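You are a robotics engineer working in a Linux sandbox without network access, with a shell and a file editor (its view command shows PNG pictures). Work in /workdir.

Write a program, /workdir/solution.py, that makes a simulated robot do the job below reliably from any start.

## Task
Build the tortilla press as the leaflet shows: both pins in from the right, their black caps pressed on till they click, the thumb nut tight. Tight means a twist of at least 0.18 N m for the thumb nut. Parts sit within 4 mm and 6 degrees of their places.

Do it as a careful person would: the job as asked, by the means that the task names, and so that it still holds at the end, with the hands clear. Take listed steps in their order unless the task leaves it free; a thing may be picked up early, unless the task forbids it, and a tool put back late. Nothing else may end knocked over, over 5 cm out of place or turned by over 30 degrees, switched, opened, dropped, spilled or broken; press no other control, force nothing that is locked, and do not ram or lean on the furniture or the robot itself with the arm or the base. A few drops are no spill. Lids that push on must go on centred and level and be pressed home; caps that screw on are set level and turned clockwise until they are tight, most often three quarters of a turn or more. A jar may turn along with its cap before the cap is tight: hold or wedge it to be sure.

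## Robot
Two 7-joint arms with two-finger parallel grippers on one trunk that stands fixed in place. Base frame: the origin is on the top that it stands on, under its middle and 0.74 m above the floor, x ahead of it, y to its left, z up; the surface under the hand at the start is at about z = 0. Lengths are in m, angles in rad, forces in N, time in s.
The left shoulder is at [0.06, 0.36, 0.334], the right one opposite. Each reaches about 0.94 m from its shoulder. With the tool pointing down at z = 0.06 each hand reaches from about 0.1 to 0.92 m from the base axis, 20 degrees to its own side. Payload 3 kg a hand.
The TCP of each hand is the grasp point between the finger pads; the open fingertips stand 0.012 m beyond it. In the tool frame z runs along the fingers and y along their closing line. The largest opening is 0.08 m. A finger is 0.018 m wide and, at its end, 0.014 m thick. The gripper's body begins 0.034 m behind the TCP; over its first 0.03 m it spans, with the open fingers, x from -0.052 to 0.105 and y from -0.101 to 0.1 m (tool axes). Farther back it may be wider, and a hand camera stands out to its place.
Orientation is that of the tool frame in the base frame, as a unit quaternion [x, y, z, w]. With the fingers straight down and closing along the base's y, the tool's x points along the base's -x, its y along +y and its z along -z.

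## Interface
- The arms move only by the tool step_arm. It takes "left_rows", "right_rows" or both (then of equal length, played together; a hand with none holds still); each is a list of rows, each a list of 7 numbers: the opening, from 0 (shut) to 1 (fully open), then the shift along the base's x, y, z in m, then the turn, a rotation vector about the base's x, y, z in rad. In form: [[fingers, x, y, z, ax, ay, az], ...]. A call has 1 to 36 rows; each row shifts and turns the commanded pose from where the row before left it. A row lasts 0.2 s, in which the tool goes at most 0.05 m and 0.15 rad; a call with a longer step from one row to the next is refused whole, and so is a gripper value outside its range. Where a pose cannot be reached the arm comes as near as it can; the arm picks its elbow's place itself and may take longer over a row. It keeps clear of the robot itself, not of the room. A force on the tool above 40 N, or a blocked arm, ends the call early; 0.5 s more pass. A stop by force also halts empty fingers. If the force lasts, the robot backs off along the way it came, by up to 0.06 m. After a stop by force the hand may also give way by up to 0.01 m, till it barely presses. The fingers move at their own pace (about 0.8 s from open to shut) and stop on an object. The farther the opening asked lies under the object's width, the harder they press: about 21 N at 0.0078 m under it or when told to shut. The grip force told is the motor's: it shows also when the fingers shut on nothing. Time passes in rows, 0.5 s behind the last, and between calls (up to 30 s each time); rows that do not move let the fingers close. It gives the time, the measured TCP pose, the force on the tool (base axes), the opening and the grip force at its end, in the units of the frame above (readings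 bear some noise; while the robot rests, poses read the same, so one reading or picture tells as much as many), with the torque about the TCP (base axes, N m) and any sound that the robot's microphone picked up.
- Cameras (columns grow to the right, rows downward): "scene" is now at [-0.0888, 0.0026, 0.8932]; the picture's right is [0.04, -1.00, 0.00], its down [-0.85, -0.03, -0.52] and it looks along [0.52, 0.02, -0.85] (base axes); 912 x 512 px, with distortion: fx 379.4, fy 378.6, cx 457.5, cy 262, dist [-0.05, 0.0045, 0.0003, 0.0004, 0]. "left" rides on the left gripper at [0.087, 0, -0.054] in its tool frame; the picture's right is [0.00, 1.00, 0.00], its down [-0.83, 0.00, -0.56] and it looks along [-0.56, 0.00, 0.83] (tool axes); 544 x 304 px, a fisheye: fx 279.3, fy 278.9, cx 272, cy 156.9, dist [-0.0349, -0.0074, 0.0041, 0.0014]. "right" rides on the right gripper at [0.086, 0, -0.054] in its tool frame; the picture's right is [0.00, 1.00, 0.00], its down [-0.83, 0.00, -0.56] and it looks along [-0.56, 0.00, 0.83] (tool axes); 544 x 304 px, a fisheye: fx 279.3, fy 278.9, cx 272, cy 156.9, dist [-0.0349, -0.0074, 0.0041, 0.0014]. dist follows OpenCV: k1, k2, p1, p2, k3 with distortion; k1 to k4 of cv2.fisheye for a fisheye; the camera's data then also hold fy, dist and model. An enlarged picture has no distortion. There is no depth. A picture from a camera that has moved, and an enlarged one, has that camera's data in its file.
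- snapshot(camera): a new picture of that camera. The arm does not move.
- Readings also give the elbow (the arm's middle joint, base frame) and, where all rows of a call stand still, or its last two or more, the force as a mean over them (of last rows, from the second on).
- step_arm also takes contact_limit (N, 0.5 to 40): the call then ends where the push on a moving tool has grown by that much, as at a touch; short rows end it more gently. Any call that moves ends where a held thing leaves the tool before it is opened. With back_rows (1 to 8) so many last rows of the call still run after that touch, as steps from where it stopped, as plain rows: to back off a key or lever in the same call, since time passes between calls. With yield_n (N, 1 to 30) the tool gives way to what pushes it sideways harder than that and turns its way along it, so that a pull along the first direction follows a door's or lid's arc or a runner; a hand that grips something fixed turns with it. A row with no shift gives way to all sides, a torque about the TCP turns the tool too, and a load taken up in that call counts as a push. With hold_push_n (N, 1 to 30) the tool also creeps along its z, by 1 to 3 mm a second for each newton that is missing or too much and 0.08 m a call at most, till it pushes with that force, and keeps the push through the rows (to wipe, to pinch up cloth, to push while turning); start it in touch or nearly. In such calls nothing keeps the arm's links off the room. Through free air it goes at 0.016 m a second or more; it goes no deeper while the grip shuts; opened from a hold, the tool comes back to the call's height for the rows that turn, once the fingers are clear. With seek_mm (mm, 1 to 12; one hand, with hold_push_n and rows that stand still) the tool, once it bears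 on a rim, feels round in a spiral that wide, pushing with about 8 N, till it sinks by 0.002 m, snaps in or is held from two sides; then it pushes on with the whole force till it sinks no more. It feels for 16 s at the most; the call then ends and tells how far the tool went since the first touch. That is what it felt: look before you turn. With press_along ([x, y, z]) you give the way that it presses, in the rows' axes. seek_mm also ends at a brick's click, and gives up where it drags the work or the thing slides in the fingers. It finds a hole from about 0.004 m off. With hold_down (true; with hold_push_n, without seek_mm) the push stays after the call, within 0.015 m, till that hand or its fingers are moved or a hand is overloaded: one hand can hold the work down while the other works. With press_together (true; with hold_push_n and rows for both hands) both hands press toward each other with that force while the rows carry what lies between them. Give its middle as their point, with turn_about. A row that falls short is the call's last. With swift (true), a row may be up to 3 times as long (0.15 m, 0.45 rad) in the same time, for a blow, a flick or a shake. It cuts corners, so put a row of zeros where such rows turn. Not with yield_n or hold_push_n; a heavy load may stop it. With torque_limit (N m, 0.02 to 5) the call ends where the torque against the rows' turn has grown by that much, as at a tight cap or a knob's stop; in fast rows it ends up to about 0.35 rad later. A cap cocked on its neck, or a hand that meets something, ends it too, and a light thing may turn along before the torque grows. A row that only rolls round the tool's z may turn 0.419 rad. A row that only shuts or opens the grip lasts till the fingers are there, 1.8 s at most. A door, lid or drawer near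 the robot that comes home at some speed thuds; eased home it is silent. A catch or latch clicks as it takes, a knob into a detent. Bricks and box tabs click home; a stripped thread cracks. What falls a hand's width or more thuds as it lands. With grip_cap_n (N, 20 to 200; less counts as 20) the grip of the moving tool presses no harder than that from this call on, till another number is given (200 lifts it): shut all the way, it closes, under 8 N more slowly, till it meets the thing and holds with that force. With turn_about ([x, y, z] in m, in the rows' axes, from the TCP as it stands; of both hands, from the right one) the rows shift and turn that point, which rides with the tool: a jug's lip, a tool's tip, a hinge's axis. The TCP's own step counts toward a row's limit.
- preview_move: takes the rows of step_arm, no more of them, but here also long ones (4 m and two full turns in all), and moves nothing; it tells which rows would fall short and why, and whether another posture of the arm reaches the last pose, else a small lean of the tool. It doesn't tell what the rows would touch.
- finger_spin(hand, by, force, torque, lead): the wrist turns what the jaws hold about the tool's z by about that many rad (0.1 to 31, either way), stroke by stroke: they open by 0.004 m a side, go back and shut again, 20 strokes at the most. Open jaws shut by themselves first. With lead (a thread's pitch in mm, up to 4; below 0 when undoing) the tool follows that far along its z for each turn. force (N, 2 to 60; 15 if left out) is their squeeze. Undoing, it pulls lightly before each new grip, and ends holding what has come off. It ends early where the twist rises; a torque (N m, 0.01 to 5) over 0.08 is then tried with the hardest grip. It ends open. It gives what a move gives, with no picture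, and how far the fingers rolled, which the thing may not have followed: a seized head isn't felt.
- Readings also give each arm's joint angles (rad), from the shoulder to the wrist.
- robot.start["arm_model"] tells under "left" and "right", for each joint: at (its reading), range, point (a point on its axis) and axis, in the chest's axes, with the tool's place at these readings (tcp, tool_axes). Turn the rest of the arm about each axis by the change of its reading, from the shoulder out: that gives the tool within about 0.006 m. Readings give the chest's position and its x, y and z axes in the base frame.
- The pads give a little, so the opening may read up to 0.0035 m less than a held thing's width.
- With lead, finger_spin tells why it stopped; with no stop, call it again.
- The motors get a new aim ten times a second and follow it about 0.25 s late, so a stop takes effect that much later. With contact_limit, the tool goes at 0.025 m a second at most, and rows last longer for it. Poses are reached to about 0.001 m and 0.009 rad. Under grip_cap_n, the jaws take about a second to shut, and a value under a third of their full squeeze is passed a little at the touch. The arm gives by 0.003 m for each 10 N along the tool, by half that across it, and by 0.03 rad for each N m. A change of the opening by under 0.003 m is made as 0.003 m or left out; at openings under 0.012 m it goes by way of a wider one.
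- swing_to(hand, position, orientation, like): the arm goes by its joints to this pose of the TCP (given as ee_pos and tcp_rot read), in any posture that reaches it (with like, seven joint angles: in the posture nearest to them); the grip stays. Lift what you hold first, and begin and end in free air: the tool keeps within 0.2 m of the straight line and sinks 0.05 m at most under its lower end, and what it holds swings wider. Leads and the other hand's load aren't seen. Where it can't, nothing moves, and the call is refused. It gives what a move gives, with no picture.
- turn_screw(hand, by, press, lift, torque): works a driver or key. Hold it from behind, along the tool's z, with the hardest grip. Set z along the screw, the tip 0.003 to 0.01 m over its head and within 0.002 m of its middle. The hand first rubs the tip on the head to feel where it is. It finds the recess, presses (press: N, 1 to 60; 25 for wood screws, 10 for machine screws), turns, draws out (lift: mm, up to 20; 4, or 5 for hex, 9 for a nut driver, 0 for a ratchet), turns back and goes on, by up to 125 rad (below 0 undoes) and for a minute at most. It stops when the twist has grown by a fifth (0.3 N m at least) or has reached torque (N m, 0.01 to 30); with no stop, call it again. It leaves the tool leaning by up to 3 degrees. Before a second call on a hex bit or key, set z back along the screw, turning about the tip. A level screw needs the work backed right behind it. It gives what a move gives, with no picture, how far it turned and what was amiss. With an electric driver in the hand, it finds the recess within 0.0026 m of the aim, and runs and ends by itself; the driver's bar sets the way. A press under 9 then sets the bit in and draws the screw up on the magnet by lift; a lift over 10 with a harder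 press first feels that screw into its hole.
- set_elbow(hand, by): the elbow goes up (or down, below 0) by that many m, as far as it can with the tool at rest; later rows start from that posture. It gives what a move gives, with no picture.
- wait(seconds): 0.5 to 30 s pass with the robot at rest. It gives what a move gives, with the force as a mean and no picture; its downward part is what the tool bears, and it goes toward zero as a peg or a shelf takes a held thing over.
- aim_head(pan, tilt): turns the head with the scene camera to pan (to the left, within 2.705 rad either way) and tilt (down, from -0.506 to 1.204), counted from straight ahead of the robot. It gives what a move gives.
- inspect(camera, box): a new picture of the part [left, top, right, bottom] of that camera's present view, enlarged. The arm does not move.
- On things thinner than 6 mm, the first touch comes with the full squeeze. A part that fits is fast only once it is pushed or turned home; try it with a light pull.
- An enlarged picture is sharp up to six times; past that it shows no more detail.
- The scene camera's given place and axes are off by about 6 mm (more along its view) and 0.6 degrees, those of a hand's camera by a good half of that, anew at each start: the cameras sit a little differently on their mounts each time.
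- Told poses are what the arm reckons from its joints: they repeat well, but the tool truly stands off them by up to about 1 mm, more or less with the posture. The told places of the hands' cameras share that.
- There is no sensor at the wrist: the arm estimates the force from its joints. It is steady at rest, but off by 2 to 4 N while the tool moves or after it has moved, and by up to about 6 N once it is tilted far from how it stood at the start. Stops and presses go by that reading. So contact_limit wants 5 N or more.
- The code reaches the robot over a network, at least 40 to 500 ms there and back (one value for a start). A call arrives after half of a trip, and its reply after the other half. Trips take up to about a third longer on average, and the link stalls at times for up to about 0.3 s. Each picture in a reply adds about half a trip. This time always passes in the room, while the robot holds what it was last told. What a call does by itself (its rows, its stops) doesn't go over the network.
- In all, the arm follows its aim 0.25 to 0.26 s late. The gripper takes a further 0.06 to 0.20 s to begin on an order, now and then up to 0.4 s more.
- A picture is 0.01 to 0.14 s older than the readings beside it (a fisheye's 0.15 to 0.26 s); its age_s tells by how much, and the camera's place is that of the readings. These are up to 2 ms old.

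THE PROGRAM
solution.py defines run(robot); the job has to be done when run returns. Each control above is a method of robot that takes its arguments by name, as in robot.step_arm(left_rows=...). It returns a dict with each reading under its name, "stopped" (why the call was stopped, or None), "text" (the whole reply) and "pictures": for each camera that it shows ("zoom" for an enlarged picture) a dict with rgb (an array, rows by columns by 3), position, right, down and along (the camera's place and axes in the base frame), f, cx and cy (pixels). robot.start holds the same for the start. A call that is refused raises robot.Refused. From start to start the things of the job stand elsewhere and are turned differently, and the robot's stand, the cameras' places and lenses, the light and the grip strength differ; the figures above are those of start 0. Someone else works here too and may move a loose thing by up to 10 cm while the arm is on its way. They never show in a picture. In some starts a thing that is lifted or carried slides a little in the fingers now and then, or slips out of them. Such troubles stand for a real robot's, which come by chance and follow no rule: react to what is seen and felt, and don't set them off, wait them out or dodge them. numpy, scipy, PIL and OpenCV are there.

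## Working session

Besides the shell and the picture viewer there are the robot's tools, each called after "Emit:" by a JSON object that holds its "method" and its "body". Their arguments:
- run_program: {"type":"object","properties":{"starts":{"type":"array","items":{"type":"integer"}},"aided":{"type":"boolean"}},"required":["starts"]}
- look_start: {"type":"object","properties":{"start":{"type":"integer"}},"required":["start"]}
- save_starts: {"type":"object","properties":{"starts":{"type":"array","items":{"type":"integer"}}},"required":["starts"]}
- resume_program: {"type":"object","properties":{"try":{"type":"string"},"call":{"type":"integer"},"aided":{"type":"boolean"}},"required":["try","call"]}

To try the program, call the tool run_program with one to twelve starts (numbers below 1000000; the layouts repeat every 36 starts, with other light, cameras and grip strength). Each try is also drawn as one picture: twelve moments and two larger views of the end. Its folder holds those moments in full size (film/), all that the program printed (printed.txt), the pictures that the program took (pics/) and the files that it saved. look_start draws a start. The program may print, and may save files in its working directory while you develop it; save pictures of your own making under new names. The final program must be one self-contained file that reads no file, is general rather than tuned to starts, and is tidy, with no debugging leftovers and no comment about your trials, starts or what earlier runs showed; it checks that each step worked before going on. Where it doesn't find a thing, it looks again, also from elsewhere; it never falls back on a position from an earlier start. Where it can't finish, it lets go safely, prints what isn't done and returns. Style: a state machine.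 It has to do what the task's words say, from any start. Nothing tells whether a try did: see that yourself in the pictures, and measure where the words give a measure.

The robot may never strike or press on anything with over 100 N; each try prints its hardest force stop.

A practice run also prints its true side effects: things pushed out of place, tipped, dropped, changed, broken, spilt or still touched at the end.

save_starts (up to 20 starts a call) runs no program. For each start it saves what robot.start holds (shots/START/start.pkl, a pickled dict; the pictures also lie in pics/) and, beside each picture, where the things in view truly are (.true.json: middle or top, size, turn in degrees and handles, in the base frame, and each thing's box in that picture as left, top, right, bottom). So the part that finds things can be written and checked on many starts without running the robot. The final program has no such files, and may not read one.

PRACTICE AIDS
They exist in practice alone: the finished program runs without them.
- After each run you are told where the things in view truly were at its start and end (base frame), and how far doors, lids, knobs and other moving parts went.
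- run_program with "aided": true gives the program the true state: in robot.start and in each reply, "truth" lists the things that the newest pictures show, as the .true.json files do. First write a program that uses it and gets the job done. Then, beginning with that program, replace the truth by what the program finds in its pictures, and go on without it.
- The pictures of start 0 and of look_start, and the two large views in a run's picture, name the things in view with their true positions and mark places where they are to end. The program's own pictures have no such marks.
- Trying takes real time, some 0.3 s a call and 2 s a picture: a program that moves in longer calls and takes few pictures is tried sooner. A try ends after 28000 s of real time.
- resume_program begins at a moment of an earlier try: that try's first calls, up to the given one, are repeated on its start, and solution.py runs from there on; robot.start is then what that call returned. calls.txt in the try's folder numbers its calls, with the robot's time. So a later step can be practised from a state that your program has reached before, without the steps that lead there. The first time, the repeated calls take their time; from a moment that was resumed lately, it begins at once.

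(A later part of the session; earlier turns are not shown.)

```bash
cd /workdir; cat src/50_arm.py src/60_motion.py
```

```text
# ---------------------------------------------------------------- the arm's own geometry

def hand_shape():
    shape = Shape(3.2).box((-20, 20), (-101, 101), (-46, -34)).box((-25, 25), (-103, 103), (-68, -46))
    shape.box((-32, 32), (-101, 101), (-108, -68)).box((-53, -30), (-17, 17), (-82, -44))
    shape.box((-37, 37), (-90, -20), (-147, -108)).box((-7, 7), (40, 104), (-127, -108))
    shape.include(Shape(2).box((-13, 13), (-13, 13), (-13, 13)), (93, 0, -65), turn(-34 * DEG * Y))
    shape.include(Shape(3).box((-32, 32), (-5, 5), (-5, 5)), (56, 0, -84), turn(-22 * DEG * Y))
    return shape.lathe([(46, -175), (46, -108)])


def finger_shape():
    shape = Shape(1.3).box((-9, 9), (0, 15), (3, 12)).box((-9, 9), (0, 18), (-5, 3))
    return shape.box((-10, 10), (4, 22), (-15, -5)).box((-10.5, 10.5), (8, 26), (-34, -15))


HAND, FINGER = hand_shape(), finger_shape()


def finger_poses(width):
    return [frame(Y * width / 2), frame(-Y * width / 2) @ spin(Z, np.pi)]


def hand_solids(width):
    return Solids.join([HAND.solids] + [FINGER.solids.moved(p) for p in finger_poses(width)])


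def rotations(axis, angles):
    """Rotation matrices about one axis for many angles."""
    k = np.array([[0, -axis[2], axis[1]], [axis[2], 0, -axis[0]], [-axis[1], axis[0], 0]])
    return np.eye(3) + np.sin(angles)[:, None, None] * k + (1 - np.cos(angles))[:, None, None] * (k @ k)


class Kinematics:
    """Forward and inverse kinematics of one arm for many postures at once, and its links as balls."""

    def __init__(self, model, chest):
        self.at = np.array(model['at'])
        self.low, self.high = np.array(model['range']).T
        self.points = apply(chest, model['point'])
        self.axes = unit(np.array(model['axis'])) @ chest[:3, :3].T
        axes = Rotation.from_matrix(np.array(model['tool_axes']).T).as_matrix()
        self.tool = chest @ frame(model['tcp'], axes)
        shoulder, upper, elbow, wrist, roll = self.points[[1, 2, 3, 5, 6]]
        bend, flex = self.axes[[3, 5]]
        forearm = self.axes[4] * np.sign(self.axes[4] @ (wrist - elbow))
        down = self.tool[:3, 2]
        knuckle = roll + down * ((wrist - roll) @ down)
        balls = [(1, shoulder + (upper - shoulder) * f, 0.062) for f in (0.35, 0.55, 0.75)]
        balls += [(2, elbow + bend * s, 0.057) for s in (-0.06, 0, 0.06)]
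        balls += [(3, wrist - forearm * d, 0.06) for d in (0.33, 0.28, 0.22)]
        balls += [(4, wrist - forearm * d + flex * s, r) for d, s, r in (
            (0.18, 0.045, 0.052), (0.13, 0.075, 0.038), (0.08, 0.085, 0.038), (0, 0.075, 0.057), (0, 0.04, 0.057))]
        balls += [(5, wrist, 0.055), (5, (wrist + knuckle) / 2, 0.055), (5, knuckle + down * 0.005, 0.057),
                  (5, knuckle - down * 0.035, 0.055)]
        self.links, self.centres, self.radii = (np.array(column) for column in zip(*balls))
        foot = Shape(50).lathe([(75, 0), (75, 400)]).box((-150, 80), (-100, 100), (0, 130))
        self.column = foot.solids.moved(frame(shoulder * (1, 1, 0)))

    def chain(self, postures):
        """For each posture, how each link has moved from where the model describes it."""
        postures = np.atleast_2d(postures)
        moves = np.zeros((len(postures), 7, 4, 4))
        moves[..., 3, 3] = 1
        for j in range(7):
            rotation = rotations(self.axes[j], postures[:, j] - self.at[j])
            moves[:, j, :3, :3], moves[:, j, :3, 3] = rotation, self.points[j] - rotation @ self.points[j]
            if j:
                moves[:, j] = moves[:, j - 1] @ moves[:, j]
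        return moves

    def poses(self, postures):
        return self.chain(postures)[:, 6] @ self.tool

    def balls(self, postures):
        moves = self.chain(postures)[:, self.links]
        return np.einsum('nbij,bj->nbi', moves[..., :3, :3], self.centres) + moves[..., :3, 3]

    def solve(self, goals, seeds, rounds=30, slack=0.08):
        """Postures near the seeds that reach the goals, and which of them do."""
        postures = np.array(np.atleast_2d(seeds), float)
        goals = np.broadcast_to(goals, (len(postures), 4, 4))
        weights = np.array([1, 1, 1, 0.3, 0.3, 0.3])
        for count in range(rounds + 1):
            moves = self.chain(postures)
            poses = moves[:, 6] @ self.tool
            twist = Rotation.from_matrix(goals[:, :3, :3] @ poses[:, :3, :3].transpose(0, 2, 1)).as_rotvec()
            error = np.c_[goals[:, :3, 3] - poses[:, :3, 3], twist] * weights
            reached = np.linalg.norm(error, axis=1) < 0.3 * MM
            if reached.all() or count == rounds:
                return postures, reached
            axes = np.einsum('njab,jb->nja', moves[..., :3, :3], self.axes)
            points = np.einsum('njab,jb->nja', moves[..., :3, :3], self.points) + moves[..., :3, 3]
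            columns = np.concatenate([cross(axes, poses[:, None, :3, 3] - points), axes], 2) * weights
            pinned = (postures <= self.low + slack) | (postures >= self.high - slack)
            for _ in range(2 if pinned.any() else 1):
                gram = columns.transpose(0, 2, 1) @ columns + 2e-4 * np.eye(6)
                change = (columns @ np.linalg.solve(gram, error[..., None]))[..., 0]
                columns = columns * ~(pinned & (change * (postures - (self.low + self.high) / 2) > 0))[..., None]
            change *= np.minimum(1, 0.5 / np.maximum(np.abs(change).max(1, keepdims=True), 1e-9))
            postures = np.clip(postures + change, self.low + slack, self.high - slack)


# ---------------------------------------------------------------- cameras and arms

FULL_OPENING = 0.08
ROOMY = 30 * MM
SETTLE_ROWS = 4
PALE_WOOD = 0.16, -0.31, 4.72


class Trouble(Exception):
    """A step did not work out as meant."""


class Camera:
    """One of the robot's cameras, with the estimate of how it truly sits."""

    def __init__(self, name, picture, carrier, shift, rotation):
        self.name, self.fisheye = name, picture.get('model') == 'fisheye'
        self.lens = np.array([[picture['f'], 0, picture['cx']], [0, picture['fy'], picture['cy']], [0, 0, 1]])
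        self.dist, self.size = np.array(picture['dist']), np.array(picture['rgb'].shape[1::-1])
        self.seat = inverse(carrier) @ told_pose(picture)
        self.mount = Estimate(shift=(shift, shift, 2 * shift), rotation=rotation)
        self.white = np.array(PALE_WOOD, np.float32)

    def pose(self, carrier):
        return carrier @ self.seat @ self.mount.pose

    def pixels(self, carrier, points):
        local = apply(inverse(self.pose(carrier)), points)
        local[:, 2] = np.maximum(local[:, 2], 0.3 * np.linalg.norm(local, axis=1))
        project = cv2.fisheye.projectPoints if self.fisheye else cv2.projectPoints
        return project(local[:, None], np.zeros(3), np.zeros(3), self.lens, self.dist)[0][:, 0]

    def box(self, carrier, points):
        """The part of the picture that holds the points, or None if they are out of sight."""
        pixels = self.pixels(carrier, points)
        middle = (pixels.min(0) + pixels.max(0)) / 2
        half = np.maximum(np.ptp(pixels, axis=0) / 2, self.size / 14)
        low, high = np.clip([middle - half, middle + half], 0, self.size)
        return [float(v) for v in (*low, *high)] if min(high - low) > 20 else None


class Arm:
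    """One arm: its readings, its motions and the planning of free paths."""

    def __init__(self, cell, name):
        self.cell, self.name = cell, name
        start = cell.readings
        chest = frame(start['chest position'], Rotation.from_matrix(np.array(start['chest axes']).T).as_matrix())
        self.model = Kinematics(start['arm_model'][name], chest)
        self.side = np.sign(self.model.points[0, 1])
        self.camera = Camera(name, start['pictures'][name], self.pose, 2.5 * MM, 0.35 * DEG)
        self.aim, self.opening, self.load = self.pose, FULL_OPENING, None

    def reading(self, key):
        return np.array(self.cell.readings[f'{self.name}_{key}'])

    @property
    def pose(self):
        return frame(self.reading('ee_pos'), Rotation.from_quat(self.reading('tcp_rot')).as_matrix())

    @property
    def posture(self):
        return self.reading('joint angles')

    @property
    def width(self):
        return float(self.reading('gripper_width'))

    @property
    def force(self):
        return self.reading('ft_force')

    @property
    def other(self):
        return next(arm for arm in self.cell.arms if arm is not self)

    @property
    def solids(self):
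        balls = self.model.balls(self.posture)[0]
        links = Solids([frame(b) for b in balls], np.repeat(self.model.radii, 3), np.ones(len(balls)))
        return Solids.join([links, self.model.column, hand_solids(self.width).moved(self.pose)])

    # -------- moving

    def command(self, control, **arguments):
        """Call one of the robot's controls; tells why it stopped early, if it did."""
        try:
            self.cell.readings = reply = getattr(self.cell.robot, control)(**arguments)
        except self.cell.robot.Refused as refusal:
            raise Trouble(f'{control} was refused: {refusal}') from None
        if self.load:
            self.load.thing.pose = self.pose @ self.load.grasp
        return reply['stopped']

    def move(self, goal, pace=30 * MM, settle=0, **options):
        """Go straight to the goal, by at most `pace` a row; tells why it stopped early, if it did."""
        step = step_between(self.aim, goal)
        count = int(np.ceil(max(np.linalg.norm(step[:3]) / pace, np.linalg.norm(step[3:]) / 0.12, 1)))
        steps = [step / count] * count + [np.zeros(6)] * settle
        for first in range(0, len(steps), 36):
            rows = [[self.opening / FULL_OPENING, *map(float, s)] for s in steps[first:first + 36]]
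            stopped = self.command('step_arm', **{f'{self.name}_rows': rows}, **options)
            if stopped:
                self.aim = self.pose
                return stopped
        creeping = {'hold_push_n', 'yield_n'} & set(options)
        self.aim = self.pose if creeping else goal
        return None

    def go(self, goal, pace=30 * MM, settle=0):
        """Go straight to the goal through what should be free air."""
        stopped = self.move(goal, pace, settle)
        if stopped or np.linalg.norm(self.pose[:3, 3] - goal[:3, 3]) > 5 * MM:
            self.aim = self.pose
            raise Trouble(f'the {self.name} hand fell short: {stopped}')

    def aim_at(self, goal):
        """Go to the goal and take out what the arm is left short of it."""
        self.go(goal, settle=SETTLE_ROWS)
        for _ in range(2):
            error = step_between(self.pose, goal)
            if np.linalg.norm(error[:3]) > 0.25 * MM or np.linalg.norm(error[3:]) > 0.2 * DEG:
                self.move(nudged(self.aim, error), settle=SETTLE_ROWS)

    def grip(self, opening):
        self.opening = float(np.clip(opening, 0, FULL_OPENING))
        return self.move(self.aim)

    def swing(self, posture, pose):
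        stopped = self.command('swing_to', hand=self.name, position=pose[:3, 3].tolist(), like=posture.tolist(),
                               orientation=Rotation.from_matrix(pose[:3, :3]).as_quat().tolist())
        self.aim = self.pose if stopped else pose
        if stopped:
            raise Trouble(f'the {self.name} arm was stopped on its way: {stopped}')

    def travel(self, posture, pose):
        """Take the tool to a pose in a given posture, round whatever is in the way."""
        *stops, _ = self.route(posture)
        for stop in stops:
            self.swing(stop, self.model.poses(stop)[0])
        self.swing(posture, pose)

    # -------- planning

    def obstacles(self, *ignored):
        held = [self.load.thing] if self.load else []
        return Solids.join([self.cell.world.solids(*ignored, *held), self.other.solids])

    def link_gaps(self, postures, solids):
        balls = self.model.balls(postures)
        distances = solids.distances(balls.reshape(-1, 3)).min(0).reshape(balls.shape[:2])
        return (distances - self.model.radii).min(1)

    def hand_gaps(self, poses, solids, width, reach=ROOMY):
        """The room left round the hand's body, and round its fingers."""
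        solids = Solids.join([solids, self.model.column])
        fingers = [FINGER.cloud.gaps(poses @ finger, solids, reach) for finger in finger_poses(width)]
        return HAND.cloud.gaps(poses, solids, reach), np.minimum(*fingers)

    def gaps(self, postures, solids):
        """The room left round the whole arm and its load."""
        poses = self.model.poses(postures)
        gaps = [self.link_gaps(postures, solids), *self.hand_gaps(poses, solids, self.width)]
        if self.load:
            gaps.append(self.load.thing.shape.cloud.gaps(poses @ self.load.grasp, solids, ROOMY))
        return np.min(gaps, 0)

    def strain(self, postures, solids):
        """How awkward postures are; infinite where a link comes too near to something."""
        model = self.model
        slack = np.minimum(postures - model.low, model.high - postures)
        cramped = (np.maximum(0.4 - slack, 0) ** 2).sum(1) * 10
        stretched = np.maximum(0.9 - postures[:, 3], 0) * 3
        gaps = self.link_gaps(postures, solids)
        costs = cramped + stretched + 0.2 * postures[:, 2] ** 2 + np.maximum(1 - gaps / (1.5 * ROOMY), 0) * 2
        return np.where(gaps > 12 * MM, costs + 0.05 * np.abs(postures - self.posture).sum(1), np.inf)

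    def postures(self, poses, solids):
        """The least awkward posture for each pose, and its strain."""
        model = self.model
        reach = poses[:, :3, 3] - 0.2 * poses[:, :3, 2] - model.points[0]
        heading = np.arctan2(reach[:, 1], reach[:, 0])
        seeds = np.tile([0, 0.2, 0, 2.0, 0, 1.0, 0], (len(poses), 4, 1))
        seeds[..., 2] = 0, 0, 0.8, -0.8
        seeds[..., 0] = heading[:, None] * model.axes[0, 2] - 0.8 * seeds[..., 2]
        seeds, goals = seeds.reshape(-1, 7), np.repeat(poses, 4, 0)
        seeds[:, 6] = (model.low[6] + model.high[6]) / 2
        tools = model.poses(seeds)
        twist = Rotation.from_matrix(tools[:, :3, :3].transpose(0, 2, 1) @ goals[:, :3, :3]).as_quat(canonical=True)
        roll = 2 * np.arctan2(twist[:, 2], twist[:, 3])
        roll[1::4] -= 2 * np.pi * np.sign(roll[1::4])
        seeds[:, 6] += np.clip(roll, -2.6, 2.6) * np.sign(model.axes[6] @ model.tool[:3, 2])
        postures, reached = model.solve(goals, seeds, 20)
        costs = np.where(reached, self.strain(postures, solids), np.inf).reshape(-1, 4)
        return postures.reshape(-1, 4, 7)[np.arange(len(poses)), costs.argmin(1)], costs.min(1)

    def route(self, goal):
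        """The postures to swing through on the way to the goal posture."""
        solids = self.obstacles()
        ends = np.array([self.posture, goal])
        end_gaps = self.gaps(ends, solids)
        if self.can_swing(*ends, solids, *end_gaps):
            return [goal]
        random = np.random.default_rng(len(self.cell.readings['text']))
        blend = np.repeat([0, 0.3, 0.5, 0.7, 1], 4)[:, None]
        seeds = ends[0] * (1 - blend) + ends[1] * blend
        poses = self.model.poses(seeds)
        poses[:, 2, 3] += np.tile([0.05, 0.11, 0.2, 0.32], 5)
        nodes = np.concatenate([ends, self.model.solve(poses, seeds)[0]])
        blocked = set()
        for spread in (0.15, 0.3, 0.5, 0.7):
            gaps = self.gaps(nodes, solids)
            lengths = 0.7 + np.abs(nodes[:, None] - nodes[None]).max(2)
            usable = (gaps > 10 * MM) | (np.arange(len(nodes)) < 2)
            lengths[~usable] = lengths[:, ~usable] = np.inf
            for i, j in blocked:
                lengths[i, j] = lengths[j, i] = np.inf
            free = set()
            for _ in range(60):
                before = dijkstra(lengths, indices=1, return_predecessors=True)[1]
                if before[0] < 0:
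                    break
                path = [0]
                while path[-1] != 1:
                    path.append(before[path[-1]])
                for i, j in zip(path, path[1:]):
                    if (i, j) not in free and not self.can_swing(nodes[i], nodes[j], solids, gaps[i], gaps[j]):
                        blocked.add((i, j))
                        lengths[i, j] = lengths[j, i] = np.inf
                        break
                    free.add((i, j))
                else:
                    return list(nodes[path[1:]])
            more = nodes[random.integers(len(nodes), size=40)] + random.normal(0, spread, (40, 7))
            nodes = np.concatenate([nodes, np.clip(more, self.model.low + 0.2, self.model.high - 0.2)])
        raise Trouble(f'no free way for the {self.name} arm')

    def can_swing(self, start, end, solids, start_gap, end_gap):
        blend = np.linspace(0, 1, 3 + int(np.abs(end - start).max() / 0.025))[:, None]
        postures = start + blend * (end - start)
        track = self.model.poses(postures)[:, :3, 3]
        straight = track[0] + blend * (track[-1] - track[0])
        if np.linalg.norm(track - straight, axis=1).max() > 0.15 or track[:, 2].min() < straight[:, 2].min() - 0.03:
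            return False
        needed = np.full(len(blend), 18 * MM)
        for posture, gap in ((start, start_gap), (end, end_gap)):
            needed = np.minimum(needed, min(gap, 0.8 * gap) - 1.5 * MM + 0.04 * np.abs(postures - posture).max(1))
        return all((self.gaps(postures[k::4], solids) >= needed[k::4]).all() for k in (2, 0, 1, 3) if k < len(blend))

    # -------- looking

    def stand_to_see(self, point, distance, heading=None, slant=25 * DEG, ignored=()):
        """Put the camera at that distance from the point, looking at it along the heading
        (seen from above) and at the slant from upright, as nearly as the room allows."""
        yaws, slants = (g.ravel() for g in np.meshgrid(np.arange(0, 360, 22.5) * DEG, np.array([5, 20, 35, 50]) * DEG))
        sight = turn(-28 * DEG * Y) @ Z
        poses = np.array([frame(point, turn(Z * yaw) @ turn(Y * (np.pi + 28 * DEG - s)))
                          @ frame(-distance * sight - self.camera.seat[:3, 3]) for yaw, s in zip(yaws, slants)])
        solids = self.obstacles()
        postures, costs = self.postures(poses, solids)
        costs += 3 * np.abs(slants - slant)
        if heading is not None:
            costs += 4 * (1 - np.cos(yaws - heading))
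        screen = self.obstacles(*ignored)
        around = point + 12 * MM * np.array([X, -X, Y, -Y, Z]) + 5 * MM * Z
        costs += [3 * screen.hide(around, self.camera.pose(pose)[:3, 3]).mean() for pose in poses]
        costs[self.gaps(postures, solids) < 20 * MM] = np.inf
        for best in np.argsort(costs)[:4]:
            if np.isfinite(costs[best]):
                try:
                    return self.travel(postures[best], poses[best])
                except Trouble as trouble:
                    print('another viewpoint is tried:', trouble)
        raise Trouble(f'the {self.name} camera cannot get a view')

    def park(self):
        pose = frame((0.42, 0.36 * self.side, 0.42), turn(np.pi * Y))
        if np.abs(step_between(self.pose, pose)).max() > 0.01:
            self.travel(self.postures(pose[None], self.obstacles())[0][0], pose)

    def look(self, points, stance=None):
        return self.cell.look(self.camera, self.pose, points, stance)


class Cell:
    """The robot, its cameras and what it knows of the table."""

    def __init__(self, robot):
        self.robot, self.readings = robot, robot.start
        self.world = World()
        self.head = Camera('scene', robot.start['pictures']['scene'], np.eye(4), 5 * MM, 0.6 * DEG)
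        self.arms = self.left, self.right = Arm(self, 'left'), Arm(self, 'right')
        self.head_stance = Estimate(shift=LOCKED, rotation=LOCKED)

    def arms_for(self, point):
        """The arms that may work at a point, the nearer first."""
        return [arm for arm in sorted(self.arms, key=lambda a: -a.side * point[1]) if arm.side * point[1] > -0.2]

    def look(self, camera, carrier, points, stance=None):
        """An enlarged picture that holds the points, or None if they are out of sight."""
        box = camera.box(carrier, points)
        if box is None:
            return None
        picture = self.robot.inspect(camera=camera.name, box=box)['pictures']['zoom']
        view = View(picture, camera, stance or Estimate(), Solids())
        robot = Solids.join([arm.solids for arm in self.arms])
        view.screen = robot.pick(robot.distances(view.eye[None])[:, 0] > 12 * MM)
        return view
```

```bash
cd /workdir; cat src/70_grasps.py src/80_survey.py; cat dev/data.py; cat dev/fake.py; cat dev/dv.py
```

```text
# ---------------------------------------------------------------- planning how to take and to place

PAD_MIDDLE = 3.5 * MM
PAD_HALF = np.array([7.7, 7.2]) * MM
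HOVER = 70 * MM
RISE = 35 * MM
Grasp = namedtuple('Grasp', 'tool width cost')
Site = namedtuple('Site', 'pose way run', defaults=(-Z, 22 * MM))
Visit = namedtuple('Visit', 'cost tool opening empty loaded')
Plan = namedtuple('Plan', 'cost arm grasp pick site place')


def backed(tool, distance):
    """The tool pose drawn back along the fingers."""
    return tool @ frame(-Z * distance)


def loaded_path(site):
    """The corners of a carried thing's way to the site, as shifts from it."""
    return -site.way * site.run + Z * RISE, -site.way * site.run


@cache
def grasps_of(kind):
    """Every way to take such a thing: the tool's pose in its frame, its width there, and a demerit."""
    grasps = []
    signs = (1,) if kind.turned or len(kind.twins) > 1 else (1, -1)
    for hold, sign, pitch, depth in itertools.product(kind.holds, signs, range(0, 360, 10), range(0, 11, 2)):
        closing = sign * hold.axis
        approach = turn(closing * pitch * DEG) @ -Z
        tool = frame(hold.centre - (PAD_MIDDLE + depth * MM) * approach,
                     np.array([np.cross(closing, approach), closing, approach]).T)
        face = hold.centre + hold.half * list(itertools.product(np.linspace(-1, 1, 11), repeat=3))
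        face = apply(inverse(tool), face)[:, ::2] - (0, PAD_MIDDLE)
        touch = face[(np.abs(face) <= PAD_HALF).all(1)]
        span = np.linalg.norm(np.ptp(touch, axis=0)) if len(touch) else 0
        if span > 6.5 * MM:
            grasps.append(Grasp(tool, hold.width, 2 * max(1 - span / (15 * MM), 0) + 0.06 * depth))
    tools, solids = np.array([grasp.tool for grasp in grasps]), kind.shape.solids
    fingers = np.array([grasp.tool @ finger_poses(grasp.width + 2 * MM) for grasp in grasps]).reshape(-1, 4, 4)
    clear = (HAND.cloud.gaps(tools, solids, ROOMY) > 4 * MM) & (
        FINGER.cloud.gaps(fingers, solids, ROOMY).reshape(-1, 2).min(1) > 0.5 * MM)
    return [grasp for grasp, ok in zip(grasps, clear) if ok]


class Access:
    """How a hand can stand at a site, for each grasp (rows) and each equal turn of the thing (columns)."""

    def __init__(self, cell, thing, site, grasps):
        self.cell, self.thing, self.site, self.grasps, self.visits = cell, thing, site, grasps, {}
        self.tools = (site.pose @ thing.kind.symmetries)[None] @ np.array([g.tool for g in grasps])[:, None]
        tilts = np.arccos(np.clip(-self.tools[..., 2, 2], -1, 1))
        lowest = (self.tools[..., 2, :3] @ HAND_CORNERS.T).min(-1) + self.tools[..., 2, 3]
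        self.hopes = np.where((tilts < 92 * DEG) & (lowest > 0.5 * MM),
                              0.7 * tilts ** 2 + 2 * np.abs(self.tools[..., 2, 1]), np.inf)

    def visit(self, arm, index):
        """The best way for this arm to stand there with that grasp, or None."""
        if (arm, index) not in self.visits:
            self.visits[arm, index] = self.work_out(arm, index)
        return self.visits[arm, index]

    def work_out(self, arm, index):
        width, hopes = self.grasps[index].width, self.hopes[index]
        chosen = np.argsort(hopes)[:min(np.isfinite(hopes).sum(), 24)]
        tools, costs = self.tools[index, chosen], hopes[chosen]
        solids = Solids.join([self.cell.world.solids(self.thing), arm.model.column])
        high, low = loaded_path(self.site)
        shifts = [frame(shift) for shift in (low / 2, low, (low + high) / 2, high)]
        backs = [frame(-Z * HOVER * share) for share in (0, 0.2, 0.5, 1)]
        palm = least_gaps(HAND, [tools @ back for back in backs] + [shift @ tools for shift in shifts], solids)
        tools, costs = tools[palm > 4 * MM], (costs + 1.5 * (1 - palm / GOOD_GAP))[palm > 4 * MM]
        if not len(tools):
            return None
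        margins = np.array([16, 10, 6]) * MM
        gaps = np.array([least_gaps(FINGER, [tools @ back @ finger for back in backs[:3]
                                             for finger in finger_poses(width + margin)], solids) for margin in margins])
        shut = least_gaps(FINGER, [shift @ tools @ finger for shift in shifts for finger in finger_poses(width)], solids)
        tight = np.where((gaps > 0.8 * MM) & (shut > 0.8 * MM), np.maximum(1 - gaps / (4 * MM), 0), np.inf)
        tight += [[0], [0.2], [0.6]]
        costs, openings = costs + tight.min(0), width + margins[tight.argmin(0)]
        keep = np.isfinite(costs)
        if not keep.any():
            return None
        tools, costs, openings = tools[keep], costs[keep], openings[keep]
        postures, strains = arm.postures(tools, solids)
        ends = []
        for poses in (backed(tools, HOVER), frame(high) @ tools):
            end, reached = arm.model.solve(poses, postures, 8)
            strains = np.maximum(strains, np.where(reached, arm.strain(end, solids), np.inf))
            ends.append(end)
        best = (costs + strains).argmin()
        if np.isinf(strains[best]):
            return None
        return Visit(costs[best] + strains[best], tools[best], openings[best], ends[0][best], ends[1][best])


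GOOD_GAP = 18 * MM
HAND_CORNERS = np.concatenate(HAND.hulls + [FINGER.hulls[0] * (1, 0, 1)])


def least_gaps(shape, paths, solids):
    """For each of several paths (columns) the least room round the shape at any of their poses (rows)."""
    paths = np.array(paths)
    return shape.cloud.gaps(paths.reshape(-1, 4, 4), solids, GOOD_GAP).reshape(paths.shape[:2]).min(0)


def plan_transfer(start, end, arms):
    """The best grasp that serves at both sites, or None."""
    grasps = start.grasps
    hopes = [grasp.cost for grasp in grasps] + start.hopes.min(1) + end.hopes.min(1)
    best, tried = None, 0
    for index in np.argsort(hopes):
        if np.isinf(hopes[index]) or best and (tried > 10 or hopes[index] > best.cost - 0.5):
            break
        for arm in arms:
            pick = start.visit(arm, index)
            place = pick and end.visit(arm, index)
            if place:
                plan = Plan(grasps[index].cost + pick.cost + place.cost, arm, grasps[index], pick, end.site, place)
                best, tried = min(best or plan, plan, key=lambda p: p.cost), tried + 1
    return best


# ---------------------------------------------------------------- surveying the table

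def blocks(*bounds):
    """Boxes from their bounds in mm."""
    shape = Shape(1000)
    for xs, ys, zs in bounds:
        shape.box(xs, ys, zs)
    return shape.solids


ENVELOPE = blocks(((-400, 1300), (-900, 900), (-50, 0)), ((-400, 1300), (548, 700), (0, 1500)),
                  ((-400, 1300), (-900, -510), (0, 300)), ((-130, 50), (-50, 50), (0, 1000)))
UNSEEN_PARTS = blocks(((280, 900), (-500, 540), (0, 125)))
UNSEEN_STAND = blocks(((80, 380), (-260, 310), (0, 270)))
OVERVIEWS = [((0.5, 0.17), 0, 0.29), ((0.46, 0.13), -90 * DEG, 0.29)]


def patch(centre, half, heights=(0, 0.04)):
    """The corners of a level box."""
    return np.array([(centre[0] + a * half[0], centre[1] + b * half[1], z)
                     for a in (-1, 1) for b in (-1, 1) for z in heights])


def scene_views(cell, low=TABLE[0], high=TABLE[1]):
    """Enlarged pictures of the scene camera that cover that part of the table."""
    counts = np.ceil(np.subtract(high, low) / (0.24, 0.35))
    size = np.subtract(high, low) / counts
    views = [cell.look(cell.head, np.eye(4), patch(low + size * (i + 0.5, j + 0.5), size / 2 + 0.015), cell.head_stance)
             for i in range(int(counts[0])) for j in range(int(counts[1]))]
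    return [view for view in views if view]


def standpoint():
    return Estimate(shift=0.5 * MM, rotation=0.03 * DEG)


def survey(cell):
    """Find the press base, calibrate the cameras on it, and find what stays put; gives the views taken."""
    world = cell.world
    world.room = Solids.join([ENVELOPE, UNSEEN_PARTS, UNSEEN_STAND])
    for arm in cell.arms:
        arm.park()
    world.room, world.things = Solids(), []
    views = scene_views(cell)
    base = sight_base(views, (0.3, -0.25), (0.72, 0.25))
    if not base:
        raise Trouble('the press base is not to be seen')
    calibrate(views, [base], [2, 2, 1.5, 1], [(views[0], base.pose)])
    take_white(views, base)
    world.things.append(base)
    unseen = [UNSEEN_STAND] * len(Search(world, views, (0.1, -0.25), (0.45, 0.25)).find([LEAFLET]))
    world.room = Solids.join([ENVELOPE, UNSEEN_PARTS, *unseen])
    tiles, sightings = [], []
    for arm in cell.arms:
        for (x, y), heading, distance in OVERVIEWS:
            arm.stand_to_see(np.array([x, base.position[1] + y * arm.side, 0.13]), distance, heading * arm.side, 20 * DEG)
            stance = standpoint()
            view = arm.look(patch(base.position, (0.14, 0.1), [0.032]), stance)
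            seen = view and sight_base([view], base.position[:2] - 0.04, base.position[:2] + 0.04)
            if seen:
                sightings.append((view, seen.pose))
            tiles += [arm.look(patch((x, base.position[1] + y * arm.side), (0.115, 0.115)), stance)
                      for x in (0.27, 0.46, 0.66) for y in (0.19, 0.39)]
        arm.park()
    if len({id(view.mount) for view, _ in sightings}) < len(cell.arms):
        raise Trouble('a hand camera does not see the press base')
    views += [view for view, _ in sightings]
    calibrate(views, [base], [2, 2, 1.5, 1], sightings)
    take_white(views, base)
    views += [view for view in tiles if view]
    world.room = Solids.join([ENVELOPE, *unseen])
    Search(world, views).find([PIN_BOARD, POST_BOARD])
    calibrate(views, [thing for thing in world.things if thing.kind is not LEAFLET], [3, 2, 1.5, 1])
    return views


def blind_spot(world, views, low, high):
    """The middle of the part of the table that the views show least well."""
    xs, ys = (np.arange(a, b, 0.02) for a, b in zip(low, high))
    points = np.stack(np.meshgrid(xs, ys, [0.015]), -1).reshape(-1, 3)
    screen, seen = world.solids(), {}
    for view in views:
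        seen[id(view.stance)] = seen.get(id(view.stance), False) | in_sight(view, points, screen)
    lack = 0.5 ** sum(seen.values()) * (screen.distances(points + 0.03 * Z).min(0) > 0)
    for stand in world.all(LEAFLET):
        lack *= stand.solids.distances(points).min(0) > 0.016
    lack *= np.hypot(points[:, 0] - 0.06, np.abs(points[:, 1]) - 0.36) > 0.12
    nearness = np.exp(-((points[:, None] - points[None]) ** 2).sum(2) / 0.08 ** 2)
    return points[(nearness @ lack * (lack > 0)).argmax()]


def hunt(cell, kinds, views, low=TABLE[0], high=TABLE[1], looks=6):
    """Search the views for these things, and take more views while some are missing; gives those."""
    missing = Search(cell.world, views, low, high).find(kinds)
    for look in range(looks):
        if not missing:
            break
        spot = blind_spot(cell.world, views, low, high)
        arm = cell.arms_for(spot)[0]
        arm.other.park()
        arm.stand_to_see(spot, 0.32, look * 135 * DEG, 15 * DEG)
        view = arm.look(patch(spot, (0.11, 0.11)), standpoint())
        views = views + [view] * bool(view)
        missing = Search(cell.world, views, np.maximum(spot[:2] - 0.13, low), np.minimum(spot[:2] + 0.13, high)).find(missing)
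    return missing
from dv import *
import os
def load(run):
    D=pickle.load(open(f'/workdir/runs/{run}/log.pkl','rb'))
    for l in D['log']: l['pic']['rgb']=cv2.imdecode(l['pic']['rgb'],1)
    return D
def bright(im,g=0.7): return (255*(im/255.)**g).astype(np.uint8)
RUNS={0:'009',3:'009',12:'009',**{s:'010' for s in(1,6,9,18,21,24,26,27,30)}}
from fake import Fake
def views(s):
    """cell, {cam: [views]} of a survey run"""
    D=load(f'{RUNS[s]}_start{s}'); f=Fake(s,False); f.start=D['start']; cell=Cell(f); V=[]; st={}
    cams=dict(scene=cell.head,left=cell.left.camera,right=cell.right.camera)
    for l in D['log']:
        cell.readings=l['st']; key=(l['cam'],l['name'][-1] if l['cam']!='scene' else '')
        stance=st.setdefault(key,Estimate(None,None,0.5*MM,0.03*DEG) if l['cam']!='scene' else Estimate(None,None,1e-6,1e-6))
        v=View(l['pic'],cams[l['cam']],stance,Solids()); robot=Solids.join([a.solids for a in cell.arms])
        v.screen=robot.pick(robot.distances(v.eye[None])[:,0]>12*MM); v.name=l['name']; v.cam=l['cam']; V.append(v)
    return cell,V,D['start']['truth']
def at(x,y,z,yaw=0): return frame(np.array([x,y,z])*MM,turn(Z*yaw*DEG))
def show(e): return (e.position*1000).round(2),(turn_vector(e.pose[:3,:3])/DEG).round(2)
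def calibrated(s):
    from meas import base
    cell,V,T=views(s); bx=530 if s in(0,18) else 480
    d=dict(L=125,W=85,xs=102.3,ys=68,ws=17,xt=-98,yt=23.5,wt=17)
    b=Estimate(at(bx,24,0),base(d),(3*MM,3*MM,0.3*MM),(0.03*DEG,0.03*DEG,1*DEG))
    vs=[v for v in V if 'base' in v.name]+[v for v in V if v.cam=='scene'][4:8:3]
    mounts=[cell.left.camera.mount,cell.right.camera.mount,cell.head.mount]
    fit([Match(v,b) for v in vs],mounts,Solids(),np.array([20,14,10,7,5,3])*MM)
    stances=list({id(v.stance):v.stance for v in vs if v.cam!='scene'}.values())
    fit([Match(v,b) for v in vs],[b]+mounts+stances,Solids(),np.array([3,2,1.5,1,.7])*MM)
    b=Thing(BASE,b.pose); b.fitted=True; cell.world.things.append(b)
    P=apply(b.pose,np.array([[x,y,32] for x in range(-80,81,20) for y in range(-60,61,20)])*MM)
    for cam in(cell.head,cell.left.camera,cell.right.camera):
        cam.white[:]=np.median(np.concatenate([tones_at(v,P[m]) for v in vs if v.cam==cam.name for m in [in_sight(v,P+Z*MM,Solids())] if m.any()]),0)
    return cell,V,T,b
def ortho(v,T,xs,ys,z,px=0.5):
    a=np.arange(xs[1],xs[0],-px); b=np.arange(ys[1],ys[0],-px); P=np.stack([*np.meshgrid(a,b,indexing='ij'),np.full((len(a),len(b)),z)],-1)
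    im=bright(cv2.remap(v.rgb,v.project(apply(T,P*MM)).astype('f'),None,cv2.INTER_CUBIC))
    for k in range(-600,601,20):
        if xs[0]<k<xs[1]: i=int(round((xs[1]-k)/px)); im[i,::5]=(255,255,0); cv2.putText(im,str(k),(2,i),0,.35,(0,0,255))
        if ys[0]<k<ys[1]: i=int(round((ys[1]-k)/px)); im[::5,i]=(255,255,0); cv2.putText(im,str(k),(i,10),0,.35,(0,0,255))
    return im
def best(V,P,cam=None,n=1):
    c=[v for v in V if (cam is None or v.cam==cam) and 'leaf' not in v.name and v.contains(v.project(P),20).all()]
    return sorted(c,key=lambda v:unit(P.mean(0)-v.eye)[2])[:n]
def true_of(th,T):
    """nearest truth entry and the offset of the box centre in mm"""
    c=apply(th.pose,(th.kind.corners.min(0)+th.kind.corners.max(0))/2)
    L=[t for t in T if t['name'].endswith(th.kind.name)]
    if not L: return None,None
    t=min(L,key=lambda t:np.linalg.norm(c-t['centre'])); return t,(c-t['centre'])*1000
def report(w,T,quiet=True):
    out=[]
    for th in w.things:
        t,d=true_of(th,T); tilt=np.degrees(np.arccos(np.clip(th.pose[2,2],-1,1)))
        if t is None: bad=th.score<0.6
        else:
            dt=abs(tilt-t['tilt']); dt=min(dt,abs(180-tilt-t['tilt'])) if th.kind in(DOWEL,GRIP,NUT,BLOCK) else dt
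            bad=np.linalg.norm(d)>3 or dt>6 or th.score<0.62
        if th.kind is BASE: continue
        if bad or not quiet: out.append(f"{th.kind.name} {th.score:.2f} at {(th.position*1000).round()} d={None if d is None else d.round(1)} tilt {tilt:.0f}/{t and t['tilt']}")
    return out
def surveyed(s,st='02'):
    cell,V,T=views(s); w=cell.world
    V=[v for v in V if 'leaf' not in v.name and (v.cam=='scene' or v.name[-1] in st)]
    vs=[v for v in V if v.cam=='scene']; b=sight_base(vs,(0.3,-0.2),(0.7,0.2)); seen=[(b,vs[0])]
    for v in V:
        if 'base' in v.name: seen.append((sight_base([v],b.position[:2]-0.04,b.position[:2]+0.04),v))
    print(s,[o and round(float(o.score),2) for o,v in seen],end=' ')
    b=Thing(BASE,BASE.resting(Z,b.position*(1,1,0),np.arctan2(*b.pose[1::-1,0]))); b.fitted=True
    calibrate(vs+[v for o,v in seen[1:] if o],[b],[2,2,1.5,1],[(v,o.pose) for o,v in seen if o])
    take_white(V,b); w.things.append(b)
    return cell,V,T,b
PARTS=[LONG_PIN,SHORT_PIN,TALL_POST,TALL_POST,PLATE,LEVER,BLOCK,GRIP,NUT,SHORT_POST,SHORT_POST,CAP,CAP,DOWEL,DOWEL]
def boards(s,st='02'):
    cell,V,T,b=surveyed(s,st); w=cell.world
    m=Search(w,V,*TABLE).find([PIN_BOARD,POST_BOARD])
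    calibrate(V,w.things,[3,2,1.5,1])
    return cell,V,T,m

import io
KINDS={k.name:k for k in globals().values() if isinstance(k,Kind)}
def save_world(w,path): pickle.dump([(t.kind.name,t.pose) for t in w.things],open(path,'wb'))
def load_world(path):
    w=World(); w.room=ENVELOPE; w.things=[Thing(KINDS[n],p) for n,p in pickle.load(open(path,'rb'))]; return w
from dv import *
class Fake:
    class Refused(Exception): pass
    def __init__(s,n,truth=True):
        s.start=pickle.load(open(f'/workdir/shots/{n}/start.pkl','rb'))
        import os,tr; d=os.getcwd(); os.chdir('/workdir'); s.start['truth']=tr.truth(n); os.chdir(d); s.st=dict(s.start); s.swings=0
    def swing_to(s,hand,position,orientation,like):
        s.st=dict(s.st,**{hand+'_ee_pos':position,hand+'_tcp_rot':orientation,hand+'_joint angles':like}); s.swings+=1; return s.st
    def inspect(s,camera,box): return dict(pictures=dict(zoom=s.start['pictures'][camera]))
import sys; sys.path.insert(0,'/workdir/dev'); sys.path.insert(0,'/workdir')
from sol import *
import pickle, time, glob
from PIL import Image, ImageDraw
np.set_printoptions(precision=3,suppress=True,linewidth=160)
def overlay(view,bodies,screen=None,k=1,gamma=0.7,crop=None):
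    im=(255*(view.rgb/255.)**gamma).astype(np.uint8)
    im=cv2.resize(im,None,fx=k,fy=k,interpolation=cv2.INTER_CUBIC)
    for b in bodies:
        t=trace(view,b,Solids.join([screen or Solids()]+[o.solids for o in bodies if o is not b]))
        if not len(t.points): continue
        for p,o in zip(view.project(apply(b.pose,t.points)),t.outer):
            cv2.circle(im,tuple(int(v) for v in np.round(((p+.5)*k-.5)*16)),14,(0,255,0) if o else (0,200,255),-1,cv2.LINE_AA,4)
    return im
def sheet(ims,path,cols=4,size=480,names=None):
    h=max(int(size*i.shape[0]/i.shape[1]) for i in ims)
    out=Image.new('RGB',(cols*size,h*((len(ims)+cols-1)//cols)))
    for i,a in enumerate(ims):
        a=Image.fromarray(a).resize((size,int(size*a.shape[0]/a.shape[1])),Image.LANCZOS)
        ImageDraw.Draw(a).text((3,3),str(names[i] if names else i),fill='yellow')
        out.paste(a,(size*(i%cols),h*(i//cols)))
    out.save(path)
```

View /workdir/start0/pics/000_scene.png

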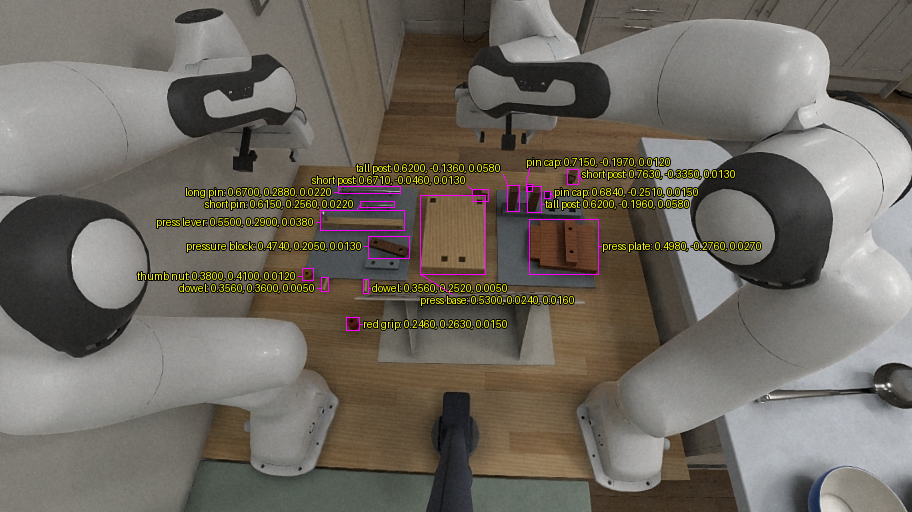

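```bash
cd /workdir; ls v pics dev exp runs | head -150
```

```text
dev:
__pycache__
both.sh
data.py
dv.py
fake.py
meas.py
meas2.py
sol.py
t1.py
t10.py
t11.py
t12.py
t13.py
t14.py
t2.py
t3.py
t4.py
t5.py
t6.py
t7.py
t8.py
t9.py
worlds
xl.py

exp:
e1.py
e2.py

pics:

runs:
002_start1
004_start1
005_start1
006_start0
006_start1
007_start2
007_start4
007_start5
008_start2
008_start4
008_start5
009_start0
009_start12
009_start3
010_start1
010_start18
010_start21
010_start24
010_start26
010_start27
010_start30
010_start6
010_start9

v:
a.png
b.png
c.png
leaf0.png
leaf1.png
leaf2.png
m0.png
m12.png
m18.png
m24.png
m6.png
```

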